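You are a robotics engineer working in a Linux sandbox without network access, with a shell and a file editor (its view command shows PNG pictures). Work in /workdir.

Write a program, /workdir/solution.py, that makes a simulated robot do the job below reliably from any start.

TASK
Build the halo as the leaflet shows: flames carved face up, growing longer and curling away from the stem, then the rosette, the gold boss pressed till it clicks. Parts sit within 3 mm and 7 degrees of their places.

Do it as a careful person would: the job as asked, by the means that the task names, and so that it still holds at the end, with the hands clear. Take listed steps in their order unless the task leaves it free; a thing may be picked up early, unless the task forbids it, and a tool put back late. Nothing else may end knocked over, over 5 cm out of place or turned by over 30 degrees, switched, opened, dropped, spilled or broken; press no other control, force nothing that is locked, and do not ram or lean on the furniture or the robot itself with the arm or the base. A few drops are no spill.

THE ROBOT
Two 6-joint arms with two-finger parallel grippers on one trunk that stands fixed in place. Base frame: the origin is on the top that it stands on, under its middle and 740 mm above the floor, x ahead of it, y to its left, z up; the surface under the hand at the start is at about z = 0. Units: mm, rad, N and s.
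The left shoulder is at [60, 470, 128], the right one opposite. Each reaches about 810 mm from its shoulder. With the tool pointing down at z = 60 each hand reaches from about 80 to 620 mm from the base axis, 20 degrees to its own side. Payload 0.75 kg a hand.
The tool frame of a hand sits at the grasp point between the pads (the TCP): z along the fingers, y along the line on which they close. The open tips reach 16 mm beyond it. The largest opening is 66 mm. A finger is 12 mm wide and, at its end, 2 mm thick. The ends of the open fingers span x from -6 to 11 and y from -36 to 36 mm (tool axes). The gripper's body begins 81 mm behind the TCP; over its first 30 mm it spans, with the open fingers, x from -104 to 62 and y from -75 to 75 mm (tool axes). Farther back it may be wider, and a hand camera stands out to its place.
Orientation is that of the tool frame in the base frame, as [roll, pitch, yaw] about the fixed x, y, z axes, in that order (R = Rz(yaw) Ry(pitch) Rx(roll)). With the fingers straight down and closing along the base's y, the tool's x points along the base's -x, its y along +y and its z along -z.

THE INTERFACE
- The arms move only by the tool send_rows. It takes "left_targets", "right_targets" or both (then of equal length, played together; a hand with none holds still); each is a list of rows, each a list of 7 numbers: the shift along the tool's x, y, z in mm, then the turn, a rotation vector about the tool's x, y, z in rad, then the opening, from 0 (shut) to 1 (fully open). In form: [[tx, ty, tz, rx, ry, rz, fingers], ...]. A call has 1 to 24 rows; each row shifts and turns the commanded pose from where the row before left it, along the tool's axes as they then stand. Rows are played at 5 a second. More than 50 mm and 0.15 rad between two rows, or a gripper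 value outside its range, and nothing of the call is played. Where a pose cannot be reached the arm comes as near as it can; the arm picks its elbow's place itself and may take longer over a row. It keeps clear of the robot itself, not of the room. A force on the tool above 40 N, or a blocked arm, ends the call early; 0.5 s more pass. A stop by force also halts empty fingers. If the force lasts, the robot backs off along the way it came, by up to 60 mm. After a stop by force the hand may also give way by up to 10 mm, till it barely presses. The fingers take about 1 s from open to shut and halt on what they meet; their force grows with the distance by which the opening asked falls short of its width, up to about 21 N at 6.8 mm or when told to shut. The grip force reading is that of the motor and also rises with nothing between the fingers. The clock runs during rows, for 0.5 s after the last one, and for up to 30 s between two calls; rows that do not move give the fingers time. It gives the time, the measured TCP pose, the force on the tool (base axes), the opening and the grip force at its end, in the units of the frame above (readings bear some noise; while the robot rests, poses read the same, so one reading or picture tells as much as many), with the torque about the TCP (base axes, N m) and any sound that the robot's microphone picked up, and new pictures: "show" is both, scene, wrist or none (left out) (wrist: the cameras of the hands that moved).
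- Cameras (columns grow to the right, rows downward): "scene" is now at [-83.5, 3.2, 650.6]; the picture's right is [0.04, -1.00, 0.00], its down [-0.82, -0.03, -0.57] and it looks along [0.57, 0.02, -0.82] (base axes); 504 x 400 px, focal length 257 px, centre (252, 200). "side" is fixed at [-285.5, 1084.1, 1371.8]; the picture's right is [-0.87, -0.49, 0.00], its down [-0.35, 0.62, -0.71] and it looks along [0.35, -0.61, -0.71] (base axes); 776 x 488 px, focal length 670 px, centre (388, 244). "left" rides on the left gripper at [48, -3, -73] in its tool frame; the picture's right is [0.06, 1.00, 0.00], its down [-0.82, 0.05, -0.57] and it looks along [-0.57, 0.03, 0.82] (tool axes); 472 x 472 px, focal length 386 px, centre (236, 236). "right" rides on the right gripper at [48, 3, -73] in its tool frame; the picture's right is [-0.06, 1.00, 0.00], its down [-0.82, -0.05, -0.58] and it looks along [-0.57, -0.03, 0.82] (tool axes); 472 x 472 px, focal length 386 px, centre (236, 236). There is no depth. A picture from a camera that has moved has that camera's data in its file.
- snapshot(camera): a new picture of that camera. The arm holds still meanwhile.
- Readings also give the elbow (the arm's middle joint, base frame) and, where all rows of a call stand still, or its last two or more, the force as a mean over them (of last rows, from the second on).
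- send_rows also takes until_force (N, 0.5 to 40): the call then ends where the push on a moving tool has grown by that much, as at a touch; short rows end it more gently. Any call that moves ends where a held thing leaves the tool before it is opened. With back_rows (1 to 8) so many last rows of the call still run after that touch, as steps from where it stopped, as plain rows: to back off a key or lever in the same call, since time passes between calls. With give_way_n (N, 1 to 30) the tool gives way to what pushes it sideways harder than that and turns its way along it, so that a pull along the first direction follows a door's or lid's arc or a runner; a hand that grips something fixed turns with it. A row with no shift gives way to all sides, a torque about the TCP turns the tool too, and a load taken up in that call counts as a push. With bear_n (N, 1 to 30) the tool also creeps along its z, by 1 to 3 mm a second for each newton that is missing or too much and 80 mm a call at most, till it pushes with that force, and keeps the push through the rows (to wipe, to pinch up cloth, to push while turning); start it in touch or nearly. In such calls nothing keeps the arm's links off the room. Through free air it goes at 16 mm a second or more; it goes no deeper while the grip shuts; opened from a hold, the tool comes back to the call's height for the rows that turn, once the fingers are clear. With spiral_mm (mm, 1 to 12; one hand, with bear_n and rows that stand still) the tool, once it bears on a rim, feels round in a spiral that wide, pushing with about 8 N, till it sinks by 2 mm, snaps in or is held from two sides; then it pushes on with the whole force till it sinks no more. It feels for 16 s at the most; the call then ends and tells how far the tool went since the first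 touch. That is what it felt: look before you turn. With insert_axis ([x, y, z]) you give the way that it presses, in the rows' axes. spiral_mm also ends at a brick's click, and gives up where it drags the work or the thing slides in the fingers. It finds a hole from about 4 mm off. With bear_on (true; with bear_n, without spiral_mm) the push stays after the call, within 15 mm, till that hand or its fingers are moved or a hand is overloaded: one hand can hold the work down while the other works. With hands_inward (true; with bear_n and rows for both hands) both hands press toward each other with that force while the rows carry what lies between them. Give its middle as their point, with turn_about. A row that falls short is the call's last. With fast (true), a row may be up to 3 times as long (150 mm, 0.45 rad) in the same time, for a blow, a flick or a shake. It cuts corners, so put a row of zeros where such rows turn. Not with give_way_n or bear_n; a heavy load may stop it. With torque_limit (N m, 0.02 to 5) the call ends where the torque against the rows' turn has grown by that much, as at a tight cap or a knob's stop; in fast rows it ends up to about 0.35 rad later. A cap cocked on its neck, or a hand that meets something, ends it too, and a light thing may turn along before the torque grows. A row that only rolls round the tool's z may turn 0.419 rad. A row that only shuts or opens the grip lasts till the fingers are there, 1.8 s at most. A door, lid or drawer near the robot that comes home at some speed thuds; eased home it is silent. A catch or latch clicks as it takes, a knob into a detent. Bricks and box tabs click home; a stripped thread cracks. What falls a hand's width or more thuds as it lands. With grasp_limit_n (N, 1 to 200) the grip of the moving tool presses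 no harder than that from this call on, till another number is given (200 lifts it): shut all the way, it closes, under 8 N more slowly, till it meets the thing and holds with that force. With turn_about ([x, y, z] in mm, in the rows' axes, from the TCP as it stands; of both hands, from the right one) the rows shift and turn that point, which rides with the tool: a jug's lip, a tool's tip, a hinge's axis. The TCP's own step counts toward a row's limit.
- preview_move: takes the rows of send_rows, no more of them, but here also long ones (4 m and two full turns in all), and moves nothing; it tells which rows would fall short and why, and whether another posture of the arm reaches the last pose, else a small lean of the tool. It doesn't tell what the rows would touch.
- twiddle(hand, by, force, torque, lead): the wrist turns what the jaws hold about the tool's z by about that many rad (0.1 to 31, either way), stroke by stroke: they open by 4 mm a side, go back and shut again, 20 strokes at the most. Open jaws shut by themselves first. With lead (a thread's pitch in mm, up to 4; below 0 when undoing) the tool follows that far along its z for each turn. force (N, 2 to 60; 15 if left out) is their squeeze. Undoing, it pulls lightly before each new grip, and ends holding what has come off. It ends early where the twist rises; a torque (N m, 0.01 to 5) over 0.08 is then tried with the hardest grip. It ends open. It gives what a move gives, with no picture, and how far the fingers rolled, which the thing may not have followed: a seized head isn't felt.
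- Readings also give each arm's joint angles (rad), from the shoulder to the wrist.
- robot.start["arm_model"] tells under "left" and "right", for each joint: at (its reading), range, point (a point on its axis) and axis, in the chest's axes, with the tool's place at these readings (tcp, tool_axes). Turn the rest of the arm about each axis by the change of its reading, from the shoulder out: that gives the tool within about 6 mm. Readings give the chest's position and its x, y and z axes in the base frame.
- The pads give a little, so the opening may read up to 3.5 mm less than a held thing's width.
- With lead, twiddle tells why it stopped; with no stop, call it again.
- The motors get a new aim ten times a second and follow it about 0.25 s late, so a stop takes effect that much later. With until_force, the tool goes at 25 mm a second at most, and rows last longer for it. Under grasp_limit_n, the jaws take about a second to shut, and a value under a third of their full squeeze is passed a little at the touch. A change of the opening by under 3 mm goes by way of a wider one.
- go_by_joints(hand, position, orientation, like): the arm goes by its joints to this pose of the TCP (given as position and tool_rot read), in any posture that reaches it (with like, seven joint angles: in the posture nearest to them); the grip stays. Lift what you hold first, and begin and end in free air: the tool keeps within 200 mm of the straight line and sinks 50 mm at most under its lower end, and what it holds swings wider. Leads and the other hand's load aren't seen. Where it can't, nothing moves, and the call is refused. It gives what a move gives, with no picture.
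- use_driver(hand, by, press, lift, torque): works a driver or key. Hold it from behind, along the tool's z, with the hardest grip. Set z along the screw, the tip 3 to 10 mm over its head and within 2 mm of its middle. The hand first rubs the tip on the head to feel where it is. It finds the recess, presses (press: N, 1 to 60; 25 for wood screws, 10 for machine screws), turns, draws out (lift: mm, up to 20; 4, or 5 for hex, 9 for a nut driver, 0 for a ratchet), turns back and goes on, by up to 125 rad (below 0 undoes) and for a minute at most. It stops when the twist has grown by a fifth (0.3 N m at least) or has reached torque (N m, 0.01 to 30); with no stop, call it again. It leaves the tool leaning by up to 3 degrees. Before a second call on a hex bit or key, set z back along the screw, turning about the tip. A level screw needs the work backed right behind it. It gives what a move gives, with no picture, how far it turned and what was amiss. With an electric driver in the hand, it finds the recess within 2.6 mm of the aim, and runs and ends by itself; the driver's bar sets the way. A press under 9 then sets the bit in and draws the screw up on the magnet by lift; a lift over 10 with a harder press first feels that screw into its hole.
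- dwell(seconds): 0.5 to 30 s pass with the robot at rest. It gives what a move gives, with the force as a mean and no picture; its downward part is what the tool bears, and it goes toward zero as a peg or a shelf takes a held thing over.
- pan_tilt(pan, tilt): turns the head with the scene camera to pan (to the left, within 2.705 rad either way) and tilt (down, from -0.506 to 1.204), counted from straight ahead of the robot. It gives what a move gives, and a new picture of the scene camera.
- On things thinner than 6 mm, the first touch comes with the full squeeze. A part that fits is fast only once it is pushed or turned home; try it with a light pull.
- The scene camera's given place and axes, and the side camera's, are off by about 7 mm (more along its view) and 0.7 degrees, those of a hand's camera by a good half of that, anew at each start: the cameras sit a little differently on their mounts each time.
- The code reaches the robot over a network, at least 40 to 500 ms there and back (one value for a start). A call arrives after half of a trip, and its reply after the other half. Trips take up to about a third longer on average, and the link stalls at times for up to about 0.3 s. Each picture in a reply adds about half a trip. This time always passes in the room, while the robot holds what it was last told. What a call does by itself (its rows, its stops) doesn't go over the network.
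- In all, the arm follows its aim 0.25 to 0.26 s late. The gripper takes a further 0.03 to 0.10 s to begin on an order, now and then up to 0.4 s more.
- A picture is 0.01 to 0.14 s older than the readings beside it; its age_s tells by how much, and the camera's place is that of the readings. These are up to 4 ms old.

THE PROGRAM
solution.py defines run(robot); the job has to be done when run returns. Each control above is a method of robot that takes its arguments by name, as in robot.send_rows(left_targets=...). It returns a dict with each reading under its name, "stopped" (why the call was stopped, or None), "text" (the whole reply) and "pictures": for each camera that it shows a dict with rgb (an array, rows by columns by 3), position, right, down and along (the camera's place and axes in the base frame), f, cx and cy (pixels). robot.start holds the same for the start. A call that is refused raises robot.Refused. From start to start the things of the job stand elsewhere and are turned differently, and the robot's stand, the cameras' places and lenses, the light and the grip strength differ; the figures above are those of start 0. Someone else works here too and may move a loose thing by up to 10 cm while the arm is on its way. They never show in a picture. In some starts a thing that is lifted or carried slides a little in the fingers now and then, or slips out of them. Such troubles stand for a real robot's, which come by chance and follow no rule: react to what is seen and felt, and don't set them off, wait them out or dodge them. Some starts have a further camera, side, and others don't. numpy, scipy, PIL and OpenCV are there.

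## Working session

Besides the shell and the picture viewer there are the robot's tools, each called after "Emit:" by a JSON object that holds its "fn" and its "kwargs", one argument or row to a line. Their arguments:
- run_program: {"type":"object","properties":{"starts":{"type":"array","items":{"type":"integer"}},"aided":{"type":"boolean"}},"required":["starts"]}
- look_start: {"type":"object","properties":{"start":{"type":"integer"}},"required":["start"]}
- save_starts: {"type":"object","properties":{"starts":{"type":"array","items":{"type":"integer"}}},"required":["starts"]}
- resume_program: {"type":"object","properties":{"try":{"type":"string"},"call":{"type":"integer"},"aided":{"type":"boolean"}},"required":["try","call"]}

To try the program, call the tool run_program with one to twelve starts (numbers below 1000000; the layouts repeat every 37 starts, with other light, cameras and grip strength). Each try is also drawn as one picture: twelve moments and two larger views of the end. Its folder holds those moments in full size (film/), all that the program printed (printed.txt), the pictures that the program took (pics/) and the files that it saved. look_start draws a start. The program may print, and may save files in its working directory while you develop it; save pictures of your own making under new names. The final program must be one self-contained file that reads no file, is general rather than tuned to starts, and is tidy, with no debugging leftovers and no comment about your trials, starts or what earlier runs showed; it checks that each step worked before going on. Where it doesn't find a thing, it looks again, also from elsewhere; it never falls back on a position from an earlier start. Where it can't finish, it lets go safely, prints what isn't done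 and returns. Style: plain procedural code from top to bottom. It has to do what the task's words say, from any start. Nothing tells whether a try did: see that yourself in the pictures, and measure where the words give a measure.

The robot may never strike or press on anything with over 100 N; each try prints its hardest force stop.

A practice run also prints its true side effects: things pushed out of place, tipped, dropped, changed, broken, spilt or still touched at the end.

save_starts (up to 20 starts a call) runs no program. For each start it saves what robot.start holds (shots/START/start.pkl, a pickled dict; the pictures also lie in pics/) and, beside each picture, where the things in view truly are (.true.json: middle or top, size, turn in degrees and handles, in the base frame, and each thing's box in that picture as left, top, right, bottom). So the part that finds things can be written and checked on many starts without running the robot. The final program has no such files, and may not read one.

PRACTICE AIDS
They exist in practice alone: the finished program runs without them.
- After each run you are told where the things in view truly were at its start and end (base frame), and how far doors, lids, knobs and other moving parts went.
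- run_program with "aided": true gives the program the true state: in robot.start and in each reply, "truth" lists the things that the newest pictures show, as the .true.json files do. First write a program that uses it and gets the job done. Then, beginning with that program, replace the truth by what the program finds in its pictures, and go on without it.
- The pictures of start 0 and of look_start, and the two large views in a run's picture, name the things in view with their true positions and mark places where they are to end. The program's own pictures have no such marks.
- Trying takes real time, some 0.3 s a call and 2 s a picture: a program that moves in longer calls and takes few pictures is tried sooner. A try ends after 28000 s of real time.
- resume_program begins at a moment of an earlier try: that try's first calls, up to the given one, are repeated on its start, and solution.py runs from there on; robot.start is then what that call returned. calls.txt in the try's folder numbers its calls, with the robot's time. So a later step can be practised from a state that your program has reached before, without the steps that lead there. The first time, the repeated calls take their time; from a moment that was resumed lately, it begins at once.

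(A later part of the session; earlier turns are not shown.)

```bash
cd /workdir; cat p/d_find.py p/e_plan.py
```

```text
# ---------------------------------------------------------------- finding the parts

STAIN = 0.12    # the warmth that a stain adds to the table
CALIBRATION_SPREAD = np.r_[0.03, 0.02, 0.02, 0.06, 0.03, 0.03, 3, 3, 4, 0.007, 0.007, 0.007]
DISC_VIEWS = ((260, 0, 0.3), (200, 1, -0.15), (200, 2.4, 0.3), (180, -0.7, 0.2), (200, -2.4, 0))


def middle(name):
    return apply(ROOM['at'][name], PART[name]['centre'])


def loose():
    """The parts that are known to lie loose on the table."""
    return [name for name in ROOM['at'] if name != DISC and name not in ROOM['fitted']]


def forms_of(names):
    """All the ways in which these parts may lie."""
    return [form for form, part in PART.items() if part['real'] in names]


def missing(names):
    """Those of these parts whose place is not known."""
    return [name for name in names if not any(PART[form]['real'] == name for form in ROOM['at'])]


def nearest_hands(point):
    return sorted(SIDE, key=lambda hand: norm((SHOULDER[hand] - point)[:2]))


def look_at(hand, point, distance, yaw=0., tilt=0.3):
    """A picture of a point by the hand's camera, from as near to this viewpoint as the arm gets; or None."""
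    sighted = ARM[hand]['mount'][:3, 3] + distance * np.array([-0.47, 0, 0.88])
    for share in (1, 0.75, 0.5, 0):
        for lean in (0, 0.2, -0.2, 0.4, -0.4, 0.6):
            axes = rz(azimuth(hand, point)) @ ry(-lean) @ rz(yaw * share) @ DOWN @ ry(tilt)
            pose = frame(point) @ axes @ frame(-sighted)
            if (pose @ TIP)[2, 3] > TRAVEL_HEIGHT and reaches(hand, pose, 4):
                if ARM[hand]['hold'] is None:
                    ARM[hand]['grip'] = FULL_OPENING
                travel(hand, pose, look=True, still=3)
                return hand_view(hand)
    return None


def head_view():
    for hand in SIDE:
        if not ARM[hand]['parked']:
            park(hand)
    reply = ROOM['robot'].pan_tilt(pan=0., tilt=1.1)
    picture = reply['pictures']['scene']
    dbg_truth(reply) #dbg
    dbg_other('head') #dbg
    view = view_of(picture, ROOM['head error'] @ camera_pose(picture))
    map_table(view)
    return view


def calibrate():
    """Finds the joint offsets and camera mounts of both arms that explain all their sightings of the disc."""
    first = {'left': 0, 'right': 12}

    def misfit(x):
        terms = [x[:24] / np.tile(CALIBRATION_SPREAD, 2)]
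        for hand, q, seen, weight, spot in ROOM['sightings']:
            c, disc = x[first[hand]:][:12], flat(*x[24 + 3 * spot:][:3])
            error = weight @ twist(inv(forward(hand, q + c[:6]) @ mount(hand, c) @ seen) @ disc)
            terms.append(error / (1 + error @ error / 16) ** 0.25)
        return np.concatenate(terms)

    start = np.concatenate([ARM['left']['calibration'], ARM['right']['calibration'], *ROOM['spots']])
    scale = np.r_[CALIBRATION_SPREAD, CALIBRATION_SPREAD, [3, 3, 0.03] * len(ROOM['spots'])]
    x = least_squares(misfit, start, x_scale=scale, max_nfev=12).x
    for hand in SIDE:
        ARM[hand]['calibration'] = x[first[hand]:][:12]
    ROOM['spots'] = list(x[24:].reshape(-1, 3))
    ROOM['at'][DISC] = flat(*ROOM['spots'][-1])
    dbg_note('   cal', misfit(x)[24:].std().round(2), x[:24] / np.tile([.01745] * 6 + [1] * 3 + [.01745] * 3, 2), x[-3:] * [1, 1, 57.3]) #dbg


def calibrate_head(view, patches):
    """Corrects the head camera's pose, so that the patches it sees fall on the parts that the hands have measured."""
    pairs = [(blob['place'], middle(name)) for blob in patches for name in loose()
             if norm(blob['place'] - middle(name)) < 30 and 0.75 < blob['area'] / PART[name]['area'] < 2.4]
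    if len(pairs) < 6:
        return
    seen, measured = np.moveaxis(pairs, 1, 0)
    pixels, spread = pixel_of(view, seen), np.repeat([8, 0.012], 3)

    def misfit(x):
        pose = view['pose'] @ frame(x[:3], turn(x[3:]))
        return np.r_[x / spread, (project(view['lens'], apply(inv(pose), measured)) - pixels).ravel()]

    x = least_squares(misfit, np.zeros(6), x_scale=spread, loss='soft_l1').x
    ROOM['head error'] = view['pose'] @ frame(x[:3], turn(x[3:])) @ inv(view['pose']) @ ROOM['head error']
    dbg_note('   head cal', len(pairs), show6(x), misfit(np.zeros(6))[6:].std().round(2), misfit(x)[6:].std().round(2), 'wall', ROOM['right wall'], ROOM['back wall'], [int(np.interp(y, *ROOM['foot'])) for y in range(-300, 400, 50)]) #dbg


def measure_halo(hand, viewpoint=DISC_VIEWS[0], reach=60):
    """Looks at the halo, as far as it is built, from a viewpoint. Gives the fit with the arm's angles, or None."""
    view = look_at(hand, middle(DISC), *viewpoint)
    if view is None:
        return None
    model = halo_model([name for name in ROOM['fitted'] if name in FLAMES])
    rough = slide(view, model, ROOM['at'][DISC], reach, np.arange(-0.2, 0.21, 0.05), (0.93, 1, 1.07))
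    found = fit(view, model, rough, (30, 30, 30, 0.1, 0.1, 0.1), (14, 10, 6, 4, 3, 2, 2))
    dbg_note('   disc', found['count'], round(found['share'], 2), show6(twist(inv(ROOM['at'][DISC]) @ found['pose']))) #dbg
    return dict(found, q=view['q']) if good(found) and found['count'] >= 120 else None


def study_disc(viewpoints):
    """Looks at the bare disc from these viewpoints with both hands, and calibrates the arms on it.

    Gives the number of sightings. They count only if the head camera sees the disc in one place before and after.
    """
    disc, sure, spot = ROOM['at'][DISC], 0, len(ROOM['spots'])
    before, calibrations = spot_halo(head_view(), disc), {hand: ARM[hand]['calibration'] for hand in SIDE}
    ROOM['spots'].append(np.r_[disc[:2, 3], heading(disc)])
    for hand in nearest_hands(disc[:3, 3]):
        for viewpoint in viewpoints:
            earlier = sum(sighting[0] == hand for sighting in ROOM['sightings'])
            found = measure_halo(hand, viewpoint, 60 if earlier else 110)
            if found is None or (sure > 1 and earlier > 2 and norm(gap(found['pose'], ROOM['at'][DISC])[:2]) > 20):
                continue
            covariance = 4 * inv(found['information']) + np.diag(np.repeat([0.25, 0.0015], 3) ** 2)
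            weight = np.linalg.cholesky(inv(covariance)).T
            ROOM['sightings'].append((hand, found['q'], found['seen'], weight, spot))
            calibrate()
            sure += 1
    drift = gap(spot_halo(head_view(), disc), before)
    say('drift', show6(drift)) #dbg
    if norm(drift[:3]) < 7 and abs(drift[5]) < 0.08:
        return sure
    ROOM['at'][DISC], ROOM['spots'] = disc, ROOM['spots'][:spot]
    ROOM['sightings'] = [sighting for sighting in ROOM['sightings'] if sighting[-1] < spot]
    for hand in SIDE:
        ARM[hand]['calibration'] = calibrations[hand]
    return 0


def move_halo(disc):
    ROOM['at'].update({name: place_of(name, disc) for name in [DISC] + ROOM['fitted']})


def pinpoint_halo():
    """Measures the halo's pose with a hand's camera, from near where it is thought to be."""
    for viewpoint in DISC_VIEWS[:2]:
        for hand in nearest_hands(middle(DISC)):
            found = measure_halo(hand, viewpoint)
            if found is not None:
                move_halo(level(found['pose']))
                return True
    return False


def spot_halo(view, disc):
    """The halo's rough pose in the head camera's picture, or None. disc is where it was last, if that is known."""
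    if disc is None:
        matches = [match for threshold in (0.17, 0.13, 0.22) for blob in blobs(view, threshold)
                   for match in likeness(view, blob, [DISC]) if match[0] > 0.65]
        return max(matches, key=lambda match: match[0])[2] if matches else None
    model, near = halo_model(ROOM['fitted']), (10, (-0.1, -0.05, 0, 0.05, 0.1))
    for searches in ([near], [(55, np.arange(-3.1, 3.1, 0.1)), near]):
        rough = disc
        for reach, angles in searches:
            rough = slide(view, model, rough, reach, angles)
            place = on_table(view, pixel_of(view, rough[:3, 3]), 0)
            rough = flat(place[0], place[1], heading(rough))
        if norm(gap(rough, disc)[:3]) < 12:
            break
    return rough


def find_disc():
    """Finds the bare disc with the head camera, and calibrates the arms and the head camera on it."""
    for _ in range(4):
        rough = spot_halo(head_view(), None)
        if rough is not None:
            ROOM['at'][DISC] = rough
            if study_disc(DISC_VIEWS) >= len(DISC_VIEWS):
                ROOM['head error'] = frame(gap(ROOM['at'][DISC], rough)[:3]) @ ROOM['head error']
                return True
    return False


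def forget(name):
    """Notes that a part no longer lies where it did."""
    ROOM['last'][PART[name]['real']] = ROOM['at'].pop(name)


def locate(name, pose):
    """Notes where a part lies, and in which way."""
    for form in forms_of([PART[name]['real']]):
        ROOM['at'].pop(form, None)
    ROOM['at'][name] = pose


def resting(pose):
    """A measured pose put flat on the table, unless the part clearly leans on something."""
    return level(pose) if slant(pose) < 0.1 and pose[2, 3] < 9 else pose


def explained(place):
    """Whether a patch seen at this place is a known part."""
    return any(norm((middle(name) - place)[:2]) < (45 if name == DISC else 17) for name in ROOM['at'])


def others_in(view, name, grown=13):
    """The pixels taken up by all known parts but this one."""
    mask = np.zeros_like(view['hidden'])
    for other, pose in ROOM['at'].items():
        if other != name and apply(inv(view['pose']), middle(other))[2] > 30:
            mask |= cover(view, PART[other], pose, grown)
    return mask


def background(view, name):
    """The view tuned to a part, and the pixels against which its outline cannot be told."""
    return tuned(view, name), 0 if PART[name]['real'] in (ROSETTE, BOSS) else others_in(view, name)


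def seating(view, name):
    """How much too high a part stands in its place; None if the view does not show it there."""
    (view, hidden), place = background(view, name), place_of(name, ROOM['at'][DISC])
    spread = (2, 2, 4, 0.06, 0.08, 0.06) if name in FLAMES else (1, 1, 4, 0.03, 0.03, 0.1)
    found = max((fit(view, PART[name], place, spread, (16, 12, 8, 5, 3, 2, 2), hidden, lifted(place, height))
                 for height in (0, 7)), key=lambda result: result['count'])
    error = twist(inv(place) @ found['pose'])
    say('seated', name, found['count'], round(found['share'], 2), show6(error)) #dbg
    square = norm(error[3:5]) < 0.15 and (abs(error[5]) < 0.1 or name == BOSS)
    return error[2] if good(found) and norm(error[:2]) < 4 and square else None


def seek(view, name, place):
    """Searches a view for a lost part: in its slot, against other parts, or on top of the halo. Gives form and pose."""
    (tuned_view, known), home = background(view, name), place_of(name, ROOM['at'][DISC])
    height = seating(view, name) if norm(gap(ROOM['last'][name], home)[:2]) < 15 else None
    if height is not None:
        return name, lifted(home, max(height, 0))
    found = make_out(tuned_view, forms_of([name]), known)
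    for form in (name, name + ' face down'):
        if found is None and name in FLAMES and norm(place - middle(DISC)) < 200:
            pose = trace(view, form, middle(DISC), 130, np.arange(0, 2 * np.pi, np.pi / 40))
            found = None if pose is None else (form, pose)
    return found


def inspect(place, distance=260, yaw=0.):
    """Looks down on a place and notes every loose part that is in full view, and any that was lost there."""
    views = (look_at(hand, place, distance, yaw) for hand in nearest_hands(place))
    view, told = next((view for view in views if view is not None), None), [DISC, *ROOM['fitted']]
    if view is None:
        return
    names = KIT + [form for form in forms_of(missing(ROOM['last'])) if form not in KIT]
    for tuned_view in (view, tuned(view, None, STAIN), tuned(view, ROSETTE), tuned(view, BOSS)):
        for blob in blobs(tuned_view, 0.17):
            if blob['whole'] and not explained(blob['place']) and norm((blob['place'] - place)[:2]) < 220:
                name, pose = identify(tuned_view, blob, names) or (DISC, None)
                if PART[name]['real'] not in told:
                    locate(name, level(pose))
                    told.append(PART[name]['real'])
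                    dbg_note('   found', name, show6(twist(pose)), apply(pose, PART[name]['centre']), dbg_tell(PART[name]['real'])) #dbg
    for lost in missing(ROOM['last']):
        name, pose = seek(view, lost, place) or (lost, None)
        if pose is not None:
            locate(name, resting(pose))
            say('made out', name, show6(twist(pose)), apply(pose, PART[name]['centre']), dbg_tell(lost)) #dbg


def survey(wanted):
    """Brings the places of the halo and the parts up to date. Sweeps the table if one of those wanted is missing."""
    view = head_view()
    rough = spot_halo(view, ROOM['at'].get(DISC))
    if rough is None:
        return False
    error = gap(rough, ROOM['at'].get(DISC, shift(0, 0, 99)))
    dbg_note('   head sees halo', show6(error)) #dbg
    if norm(error[:3]) > 12 or abs(error[5]) > 0.15:
        say('halo moved', show6(error)) #dbg
        move_halo(rough)
        pinpoint_halo()
    patches = blobs(view, 0.17, cover(view, halo_model(ROOM['fitted']), rough, 7))
    for blob in sorted(patches, key=lambda blob: blob['place'][1]):
        familiar = any(norm(blob['place'] - stray) < 15 for stray in ROOM['strays'])
        if not explained(blob['place']) and not familiar and blob['area'] < 7000:
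            inspect(blob['place'], 190 if missing(ROOM['last']) else 260)
    known = others_in(view, None, 9)
    ROOM['clutter'] = ROOM['covered'][sample(known, pixel_of(view, ROOM['covered']), 0) == 0, :2]
    calibrate_head(view, patches)
    strays = [blob['place'] for blob in blobs(view, 0.17, known) if blob['area'] < 7000]
    ROOM['strays'] += strays
    likely = [ROOM['last'][name][:3, 3] for name in missing(ROOM['last'])] + [middle(DISC)]
    everywhere = [np.array([x, y, 7.]) for y in (-400, -240, -80, 80, 240, 400) for x in (150, 320, 490)]
    for places, names, viewpoint in ((likely, KIT, ()), (strays, wanted, (200, 1.2)), (everywhere, wanted, ())):
        for place in places:
            if missing(names):
                say('sweep', place, [(name,dbg_tell(name)) for name in missing(names)]) #dbg
                inspect(place, *viewpoint)
    return not missing(wanted)


def sight(hand, name):
    """Measures a loose part from close by, near where it is thought to lie. Gives its pose, or None."""
    view, part, pose = hand_view(hand), PART[name], ROOM['at'][name]
    if part['real'] in FLAMES and pose[2, 3] > 12 and slant(pose) < 0.01:
        return trace(view, name, middle(name), 25, heading(pose) + np.arange(-0.2, 0.21, 0.04))
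    hidden = others_in(view, name) if pose[2, 3] < 5 else background(view, name)[1]
    tilt, yaw = 0.01 + 0.3 * slant(pose), 0.2 if part['turns'] <= 8 else 0.001
    for tuned_view in (tuned(view, name), tuned(view, None, STAIN), view):
        rough = slide(tuned_view, part, pose, 60, yaw * np.linspace(-0.75, 0.75, 7), hidden=hidden)
        found = fit(tuned_view, part, pose, (15, 15, 1.5 + 20 * slant(pose), tilt, tilt, yaw), (10, 8, 5, 3, 2, 2),
                    hidden, rough)
        dbg_note('   sight', name, found['count'], round(found['share'], 2), show6(twist(inv(pose) @ found['pose']))) #dbg
        if good(found) and faces(view, name, found['pose']):
            return found['pose']
    return None
# ---------------------------------------------------------------- planning

LEANS = [(0, 0)] + [(pitch * i, roll * j) for pitch, roll in ((0.2, 0), (0, 0.14), (0.4, 0), (0.2, 0.14), (0.4, 0.14),
                                                              (0.6, 0), (0.6, 0.14))
                    for i in ((1, -1) if pitch else (1,)) for j in ((1, -1) if roll else (1,))]


def footprint(name, pose):
    return apply(pose, PART[name]['footprint'])[:, :2]


def distance(points, name):
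    return cdist(points, footprint(name, ROOM['at'][name])).min()


def open_width(name):
    return min(PART[name]['width'] + 17, FULL_OPENING)


def grasps(name, lean=(0, 0)):
    """The tool's poses in the part's frame for taking it. A flame's first one has the camera over its tenon."""
    part, (pitch, roll) = PART[name], lean
    rise = 5 * abs(pitch) + open_width(name) / 2 * abs(roll)
    return [lifted(frame(part['grip']), rise) @ rz((2 * k + (part['real'] == ROSETTE)) * np.pi / part['sides']) @ DOWN
            @ ry(pitch) @ rx(roll) @ inv(TIP) for k in range(part['sides'])]


def working_grasps(name):
    """The grasps in which a part can be fitted or, if it lies wrongly, be turned over."""
    part = PART[name]
    return grasps(name, (part['pitch'], 0))[:1 if part['sides'] == 2 and part['lies'] != 'on edge' else None]


def can_take(hand, name, pose, grasp, spare=2):
    """Whether the hand gets to a part that lies at this pose, with room for its open fingers."""
    if not reaches(hand, pose @ grasp, spare):
        return False
    half = open_width(name) / 2
    fingers = apply(pose @ grasp, [(x, side * (half + y), z) for side in (1, -1)
                                   for x, y, z in ((-2, 2, 16), (9, 2, 16), (-6, 8, 2), (11, 8, 2))])
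    if any(point[2] < 40 and room_at(point[:2], name) < 16 + 4 * spare
           for point in apply(pose @ grasp, BODY_SHAPE)):
        return False
    if name != DISC and DISC in ROOM['at'] and cdist(fingers[:, :2], [ROOM['at'][DISC][:2, 3]]).min() < 8 + spare:
        return False
    return all(distance(fingers[:, :2], other) > 3 + spare for other, place in ROOM['at'].items()
               if other != name and place[2, 3] + 14 > fingers[:, 2].min())


def strain(hand, pose):
    """A measure of how awkward a pose of the tool is for the arm."""
    q = joints_for(hand, pose)
    return max(0, 1.3 - q[2]) + 0.1 * abs(q[5])


def place_of(name, disc, turns=0):
    return disc @ PART[name]['place'] @ rz(2 * np.pi * turns / PART[name]['turns'])


def easiest_turns(hand, name, grasp, disc):
    """Of the ways in which a held part fits, the one that suits the arm best."""
    return min(range(PART[name]['turns']), key=lambda turns: strain(hand, place_of(name, disc, turns) @ grasp))


def plan_fitting(name, pose, disc):
    """The hand and the upright grasp that take a part from this pose straight to its place, or None."""
    plans = []
    for hand in SIDE:
        takes = [grasp for grasp in working_grasps(name) if can_take(hand, name, pose, grasp)]
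        if takes:
            grasp = min(takes, key=lambda grasp: strain(hand, pose @ grasp))
            goal = place_of(name, disc, easiest_turns(hand, name, grasp, disc)) @ grasp
            if reaches(hand, goal):
                plans.append((strain(hand, pose @ grasp) + 2 * strain(hand, goal), hand, grasp))
    return min(plans, key=lambda plan: plan[0])[1:] if plans else None


def plan_move(name, spots):
    """The hand, the plainest grasp and the first of these spots for moving a part, or None."""
    pose = ROOM['at'][name]
    for lean in LEANS:
        takes = [(hand, grasp) for hand in SIDE for grasp in grasps(name, lean) if can_take(hand, name, pose, grasp)]
        takes.sort(key=lambda take: strain(take[0], pose @ take[1]))
        for spot in spots if takes else ():
            for hand, grasp in takes:
                if can_take(hand, name, spot, grasp, 4):
                    return hand, grasp, spot
    return None


def in_the_way(name, disc):
    """The loose parts that lie where this part, or the disc, has to go."""
    points = footprint(name, place_of(name, disc))
    return [other for other in loose() if other != name and distance(points, other) < 20]


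def workable(disc, spare, hands=2):
    """Whether so many hands can reach each empty slot of a disc at this pose, and its flame has room there."""
    empty = [name for name in FLAMES if name not in ROOM['fitted']]
    return (all(sum(reaches(hand, place_of(name, disc) @ grasps(name)[0], spare) for hand in SIDE) >= hands
                for name in empty)
            and all(clearance(apply(place_of(name, disc), PART[name]['footprint'])) > spare + 4
                    for name in [DISC] + empty))


def choose_site():
    """The workable pose for the disc at which the fewest parts have to be moved out of the way."""
    sites = [flat(x, 0, angle) for x in (200, 210, 220) for angle in np.arange(0, 2 * np.pi, np.pi / 60)]
    for spare in (6, 4, 2):
        costs = []
        for site in sites:
            if workable(site, spare):
                moved = {other for name in [DISC] + FLAMES for other in in_the_way(name, site)
                         if name == DISC or ORDER.index(other) > ORDER.index(name)}
                costs.append((len(moved) + site[0, 3] / 100, site))
        if costs:
            return min(costs, key=lambda cost: cost[0])[1]
    return None


def room_at(point, name):
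    """How far a point of the table is from the nearest thing other than this part."""
    return min([distance([point], other) for other in ROOM['at'] if other != name]
               + [cdist([point], ROOM['clutter']).min()])


def free_spots(name, pose, hand, grasp):
    """Free poses on the table near this one, clear of the halo's site, at which a hand gets to a part in this grasp."""
    part, site, near = PART[name], ROOM['site'], pose[:2, 3]
    size = norm(part['footprint'] - part['centre'], axis=1).max()
    places = [np.array([x, y]) for x in range(130, 480, 20) for y in range(-390, 391, 20)]
    spots = []
    for p in sorted(places, key=lambda p: norm(p - near) + 2 * abs(norm(p - SHOULDER[hand][:2]) - 360)):
        if (len(spots) < 120 and norm(p - site[:2, 3]) > 165 + size and room_at(p, name) > size + 22
                and clearance(circle(size + 12, 0) + [*p, 0]) > 0):
            turned = [flat(*p, azimuth(hand, p) + angle) @ shift(*-part['centre'][:2], 0)
                      for angle in (0, 0.7, -0.7, 1.4, -1.4, 2.1, -2.1)]
            spots += [spot for spot in turned if can_take(hand, name, spot, grasp, 6)]
    return spots


def tipped(name, grasp):
    """The tool's pose when it has tipped a part past its balance, just above the table, and the way the part falls.

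    Both are given in the frame of the part as it lay; it comes down about there again.
    """
    part = PART[name]
    axis = np.array([1, 0, 0]) if part['lies'] == 'on edge' else -grasp[:3, 1]
    pose = frame(part['centre'], turn(part['tipping'] * axis)) @ frame(-part['centre'])
    rise = -min(apply(pose, part['points'])[:, 2].min() - 2, apply(pose @ grasp, HAND_SHAPE)[:, 2].min() - 4,
                apply(pose @ grasp, BODY_SHAPE)[:, 2].min() - 12)
    fall = np.cross(axis, [0, 0, 1])
    return frame(fall * -(part['centre'][2] + rise) + [0, 0, rise]) @ pose @ grasp, fall


def plan_tipping(name):
    """The hand, the grasp and the spot for turning a part that lies wrongly; or None."""
    pose = ROOM['at'][name]
    takes = [(hand, grasp) for hand in SIDE for grasp in working_grasps(name) if can_take(hand, name, pose, grasp)]
    for hand, grasp in sorted(takes, key=lambda take: strain(take[0], pose @ take[1])):
        release, fall = tipped(name, grasp)
        for spot in free_spots(name, pose, hand, release):
            if can_take(hand, name, spot, frame(25 * fall) @ release) and reaches(hand, lifted(spot @ release, 70), 4):
                return hand, grasp, spot
    return None
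```

```bash
cd /workdir; grep -v miss runs/035_start23/log.txt | grep -E "^[0-9]+ |pick|put|insert|site|hold|halo|hooked" | cut -c1-170 | head -150
```

```text
1 l t5 [314.4 451.1 213.4] F [8.3, -1.2, 2.9] op 66.0    
2 r t7 [ 317.4 -449.6  215.4] F [7.5, 1.2, 4.3] op 65.9    
3 head
4 head
5 r t11 [ 316.9 -450.6  214.9] F [4.7, -0.8, 2.5] op 65.9    
6 r t15 [353.1 -93.8 153.6] F [-6.3, -8.9, -2.5] op 65.9 P   
7 r t21 [ 399.2 -105.6   83.6] F [-0.7, -0.7, 2.3] op 65.9 P   
8 r t27 [402.1 -46.  104.4] F [-7.0, -10.4, -1.7] op 65.9 P   
9 r t33 [366.1 -56.4  84.2] F [-8.6, -10.7, -2.2] op 65.9    
10 r t36 [362.  -56.4  82.4] F [-10.5, -15.1, -3.6] op 65.9 P   
11 r t42 [371.1 -13.8  97.3] F [6.7, 8.9, -1.9] op 65.9 P   
12 r t47 [ 315.3 -449.6  212.9] F [7.9, 0.7, 3.7] op 65.9    
13 l t48 [311.  451.2 212.6] F [-6.0, 1.8, -4.5] op 66.0    
14 l t53 [341.4  31.4 139.3] F [-6.4, 10.1, -3.7] op 66.0 P   
15 l t59 [315.9 -36.   86.3] F [-8.3, 17.3, -3.3] op 66.0 P   
16 l t66 [369.9 -60.9 105.5] F [4.7, -5.8, 3.9] op 66.0 P   
17 l t73 [373.8  -6.8  79.7] F [6.1, -9.6, -2.1] op 66.0    
18 l t76 [376.3  -1.2  76.6] F [13.2, -20.6, 1.6] op 66.0 P   
19 l t83 [405.5 -23.7  99.9] F [7.6, -10.7, -0.4] op 66.0 P   
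20 l t90 [375.5 385.7 187.7] F [9.5, -2.1, 2.1] op 66.0    
21 l t92 [315.8 449.6 212.2] F [7.9, -0.5, 3.4] op 66.0    
22 head
23 head
   head sees halo [0.0 -0.0 0.0 | 0.0 0.0 0.0]
24 r t96 [ 313.3 -444.9  213.7] F [-3.1, -0.1, -2.5] op 65.9    
25 r t99 [ 477.9 -385.9  162.9] F [-14.4, -2.7, -4.0] op 65.9 P   
26 r t103 [ 289.9 -370.4  162.2] F [8.8, 3.7, 2.4] op 65.9 P   
27 r t107 [ 243.5 -193.   163.3] F [-5.0, -6.7, -1.6] op 65.9 P   
28 r t110 [ 162.1 -112.2  162.8] F [-2.2, -9.4, -1.6] op 65.9 P   
29 r t116 [ 315.7 -450.2  212. ] F [6.9, 1.2, 1.7] op 65.9    
30 l t117 [314.4 451.2 212.3] F [3.8, -1.4, 0.1] op 66.0    
31 l t121 [265.  203.  163.4] F [-1.8, 2.1, 0.3] op 66.0 P   
32 l t125 [140.7 296.9 163.5] F [4.0, -6.8, 1.1] op 66.0 P   
33 l t128 [397.8 305.6 163.7] F [-4.6, 1.8, 0.4] op 66.0 P   
34 l t132 [332.3 405.6 163.1] F [10.1, -2.6, 2.4] op 66.0 P   
35 l t135 [198.8 468.2 162.7] F [6.6, -0.2, 2.2] op 66.0 P   
## 35 site [200.0 0.0 0.0 | 0.0 0.0 126.0]
36 l t144 [315.6 450.2 212.3] F [-6.0, 1.1, -3.8] op 66.0    
37 head
   head sees halo [-0.0 -0.0 0.0 | 0.0 0.0 0.0]
## 37 pick crown flame right [16.0 0.0 18.5 | 0.0 0.0 0.0]
38 r t147 [ 313.6 -450.5  212.2] F [0.8, -0.3, 0.6] op 65.9    
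39 r t153 [ 268.1 -156.2   96.5] F [-4.3, -8.1, -1.2] op 56.9    
40 r t156 [184.3 -73.1  32.5] F [1.3, 1.9, 3.7] op 56.9 P   
41 r t159 [183.7 -74.6   2. ] F [1.4, 1.2, 3.7] op 56.9    
42 r t161 [183.6 -74.5   1.8] F [0.8, 2.5, 6.1] op 38.6    
43 r t164 [183.3 -75.7  35. ] F [-0.2, -0.5, -6.4] op 38.6 P   
   hold 197 0.96 [-0.6 -1.4 0.3 | -0.1 0.6 -0.2] vs grasp [-0.8 -0.7 0.4 | 0.3 0.5 -0.3]
## 43 put crown flame right [330.8 -245.9 0.0 | 0.0 0.0 39.6]
44 r t170 [ 332.2 -223.1   61.3] F [7.2, 7.3, -2.8] op 38.6    
45 r t172 [ 340.7 -237.1   61.6] F [9.6, 7.0, -1.3] op 38.6 P   
   hold 204 0.99 [-0.0 -0.0 0.2 | 0.1 -0.1 -0.0] vs grasp [-0.8 -0.7 0.5 | 0.4 0.4 -0.3]
46 r t175 [ 341.3 -237.     1.7] F [0.8, 1.0, 4.0] op 38.6    
47 r t177 [ 341.6 -236.7    1.3] F [1.2, 1.6, 3.6] op 48.3    
48 r t180 [ 339.9 -237.7   45.6] F [-0.4, 0.0, -6.6] op 48.3    
49 r t183 [ 314.8 -449.2  212.5] F [0.5, 0.0, -5.3] op 48.3    
50 head
   head sees halo [-0.0 0.0 0.0 | 0.0 0.0 0.0]
## 50 pick right long flame right [16.0 1.2 18.5 | 0.0 0.0 0.0]
51 r t186 [ 315.  -449.1  213.9] F [0.0, -0.7, -2.7] op 48.3    
52 r t192 [159.8  -5.5  33. ] F [-0.1, 2.5, 3.6] op 56.9    
53 r t193 [159.8  -5.7  32.6] F [0.4, 2.0, 4.0] op 56.9 P   
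54 r t196 [159.7  -5.5   1.4] F [0.1, 1.9, 3.2] op 56.9    
55 r t198 [159.2  -5.2   0.5] F [0.5, 0.6, 2.6] op 38.4    
56 r t200 [159.   -7.2  32.9] F [0.0, 0.0, -5.7] op 37.8 P   
   hold 206 1.0 [-0.3 -1.1 -0.1 | -0.8 0.3 -0.7] vs grasp [0.7 -0.8 1.8 | -0.8 0.1 -1.2]
## 56 put right long flame right [128.7 -230.4 0.0 | 0.0 0.0 74.9]
57 r t205 [ 130.2 -218.8   59.9] F [2.8, 7.0, -1.2] op 37.8 P   
   hold 209 1.0 [0.0 0.1 -0.1 | 0.4 -0.1 -0.1] vs grasp [0.7 -0.7 1.7 | -0.5 0.0 -1.3]
58 r t209 [ 131.3 -219.     1.5] F [0.0, 1.4, 4.4] op 37.8    
59 r t211 [ 131.9 -219.7    0.4] F [-0.2, -2.6, 5.8] op 47.9    
60 r t214 [ 129.9 -220.2   44.4] F [-1.0, 1.1, -6.9] op 48.3    
61 r t218 [ 315.6 -448.8  211.9] F [1.1, 0.8, -5.1] op 48.3    
62 head
   head sees halo [-0.5 -0.1 0.0 | 0.0 0.0 2.9]
## 62 pick left long flame left [16.0 -1.2 18.5 | 0.0 0.0 0.0]
63 l t222 [318.6 450.  213.9] F [-1.4, -0.6, 1.0] op 66.0    
64 l t228 [161.9  97.6  32.1] F [0.3, -1.6, 4.5] op 56.9 P   
65 l t230 [162.9  99.4   2.2] F [0.2, -1.0, 4.1] op 56.9    
66 l t233 [163.8 100.1   0.9] F [-0.3, 0.3, 6.0] op 38.3    
67 l t235 [162.9 101.6  33.9] F [0.0, -1.4, -7.0] op 38.3 P   
   hold 137 0.99 [0.4 1.0 -0.2 | 0.6 -0.1 -0.0] vs grasp [-1.1 -0.1 1.3 | 0.6 -0.1 0.0]
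## 67 put left long flame left [317.0 265.8 0.0 | 0.0 0.0 -39.2]
68 l t239 [325.7 256.4  60. ] F [7.4, -7.4, -2.2] op 37.6 P   
   hold 200 1.0 [-0.9 -0.6 0.0 | -0.2 0.1 2.4] vs grasp [-2.0 -0.7 1.3 | 0.4 0.0 2.5]
69 l t242 [328.  256.2   1.3] F [1.0, -1.0, 3.9] op 37.6    
70 l t244 [328.1 256.8   0.9] F [1.5, 0.0, 3.5] op 48.1    
71 l t247 [326.4 257.3  44.5] F [0.6, -0.1, -7.5] op 48.1    
72 l t250 [315.3 450.1 211.2] F [-0.2, -0.9, -6.0] op 48.1    
73 head
   head sees halo [4.5 -0.1 0.0 | 0.0 0.0 0.0]
## 73 pick disc right [1.8 -3.0 36.0 | 0.0 0.0 -60.0]
74 r t252 [ 316.4 -449.6  215.9] F [1.6, 0.2, 0.1] op 48.3    
75 r t258 [376.7 -29.5  51. ] F [1.4, 2.1, 4.3] op 25.0 P   
76 r t261 [375.7 -30.2  18.4] F [-2.2, -2.6, 2.8] op 25.0    
77 r t263 [375.5 -30.2  18.1] F [-2.1, -3.1, 4.0] op 7.3    
78 r t265 [374.8 -31.6  46.8] F [2.4, 3.9, -7.7] op 7.3 P   
   hold 54 1.0 [0.3 -0.7 0.1 | -0.1 -0.3 -0.0] vs grasp [0.4 -2.3 1.9 | -0.1 -0.2 -0.3]
## 78 put disc right [200.0 0.0 0.0 | 0.0 0.0 126.0]
79 r t269 [202.3   0.3  61.6] F [-3.4, -11.1, -2.2] op 0.0 P  STOP stopped in row 12 (right hand): the held thing left the tool; the commanded pose is now the measured on
80 r t274 [ 316.1 -449.8  211.5] F [8.5, 0.9, 3.6] op 0.0    
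81 head
   head sees halo [286.4 -7.0 -99.0 | 0.0 0.0 -75.0]
## 81 halo moved [286.4 -7.0 -99.0 | 0.0 0.0 -75.0]
82 l t276 [315.3 450.4 214. ] F [-3.3, 0.5, -5.6] op 48.1    
83 l t281 [259.5  61.7 154. ] F [-6.4, 11.6, -3.8] op 66.0 P   
84 l t286 [316.  450.  213.1] F [7.7, -1.5, 2.8] op 66.0    
85 r t286 [ 312.5 -450.9  211. ] F [-0.4, -0.3, -4.8] op 0.0    
86 r t291 [ 306.8 -124.9  162.3] F [-8.3, -11.9, -3.9] op 66.0 P   
87 r t295 [ 316.7 -450.4  212.9] F [8.5, 0.9, 2.9] op 66.0    
88 l t296 [314.6 450.2 212.5] F [5.6, -1.0, 0.8] op 66.0    
89 l t300 [283.3 133.3 165.3] F [-5.8, 8.9, -2.3] op 66.0 P   
## 89 pick disc left [3.5 0.0 36.0 | 0.0 0.0 0.0]
90 l t304 [279.2  -3.   49.3] F [1.0, -1.9, 4.1] op 25.1 P   
91 l t306 [280.8  -2.   19.8] F [0.5, -2.1, 3.8] op 25.1    
92 l t309 [281.4  -1.3  18.8] F [-2.6, 5.7, 3.6] op 7.2    
93 l t311 [280.7   0.8  47.8] F [1.9, -3.3, -8.5] op 7.2 P   
   hold 63 0.85 [-0.3 -0.2 0.1 | -0.1 0.3 0.1] vs grasp [-0.0 -0.4 1.3 | -0.1 0.3 0.3]
## 93 put disc left [200.0 0.0 0.0 | 0.0 0.0 126.0]
94 l t317 [206.7   0.1  57.8] F [5.8, -16.2, -3.5] op 7.2    
95 l t319 [199.4   0.6  57.7] F [5.1, -16.7, -2.7] op 7.2 P   
   hold 50 0.82 [-0.0 -0.0 0.0 | 0.1 -0.0 0.0] vs grasp [-0.1 -0.5 1.3 | -0.0 0.3 0.3]
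96 l t321 [199.5   0.3  19. ] F [-0.1, -0.5, 2.8] op 7.2    
97 l t323 [200.3   0.5  18.5] F [0.6, 0.4, 3.0] op 17.0    
98 l t326 [199.4   2.1  63.6] F [1.1, -0.9, -6.0] op 17.0    
99 l t332 [354.3 316.  160.9] F [8.3, -3.9, 1.9] op 17.0    
100 l t335 [314.3 449.8 211.1] F [4.7, -1.5, 1.3] op 17.0    
101 r t336 [ 313.3 -450.6  213.1] F [1.0, 0.0, 1.0] op 66.0    
102 r t341 [198.2 -41.9 164.1] F [-5.9, -15.8, -5.0] op 66.0 P   
103 r t346 [ 314.5 -450.   212. ] F [5.5, 0.6, 1.6] op 66.0    
104 l t347 [313.2 450.2 211.1] F [0.6, -0.8, -0.5] op 17.0    
105 l t352 [200.8  25.2 165.1] F [-5.8, 17.3, -5.3] op 65.9 P   
106 l t358 [316.  450.9 211.8] F [7.7, -1.3, 2.5] op 65.9    
107 r t359 [ 313.4 -450.6  211.6] F [3.1, 0.1, 0.1] op 66.0    
108 r t364 [247.5 -54.9  85.3] F [-3.9, -7.6, 0.2] op 66.0    
109 r t366 [247.6 -54.5  85.4] F [-3.7, -6.2, 1.8] op 66.0 P   
110 r t372 [ 315.8 -449.7  212.6] F [7.8, 1.0, 2.9] op 66.0    
111 head
   head sees halo [-0.0 3.2 0.0 | 0.0 0.0 0.0]
112 l t374 [314.2 451.3 211.7] F [3.9, -0.2, 0.0] op 65.9    
113 l t379 [138.5 113.1 163.9] F [-2.0, 7.8, -0.7] op 65.9 P   
114 l t384 [315.6 449.9 212.4] F [8.0, -0.7, 2.5] op 65.9    
115 head
116 r t386 [ 314.4 -450.5  212.1] F [4.8, 0.8, 1.4] op 66.0    
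117 r t392 [246.3 -56.9  85.1] F [-5.9, -9.4, -1.5] op 66.0    
118 r t393 [246.3 -56.6  85.3] F [-4.1, -8.7, -0.4] op 66.0 P   
119 r t400 [222.    2.3 104. ] F [-3.1, -11.0, -2.4] op 66.0 P   
120 r t407 [187.7 -25.4  83.8] F [-4.6, -12.4, -2.5] op 66.0    
121 r t410 [183.3 -26.3  82.9] F [-4.6, -13.4, -2.2] op 66.0 P   
122 r t417 [181.9  35.   93. ] F [-2.8, -9.7, -2.8] op 66.0 P   
```

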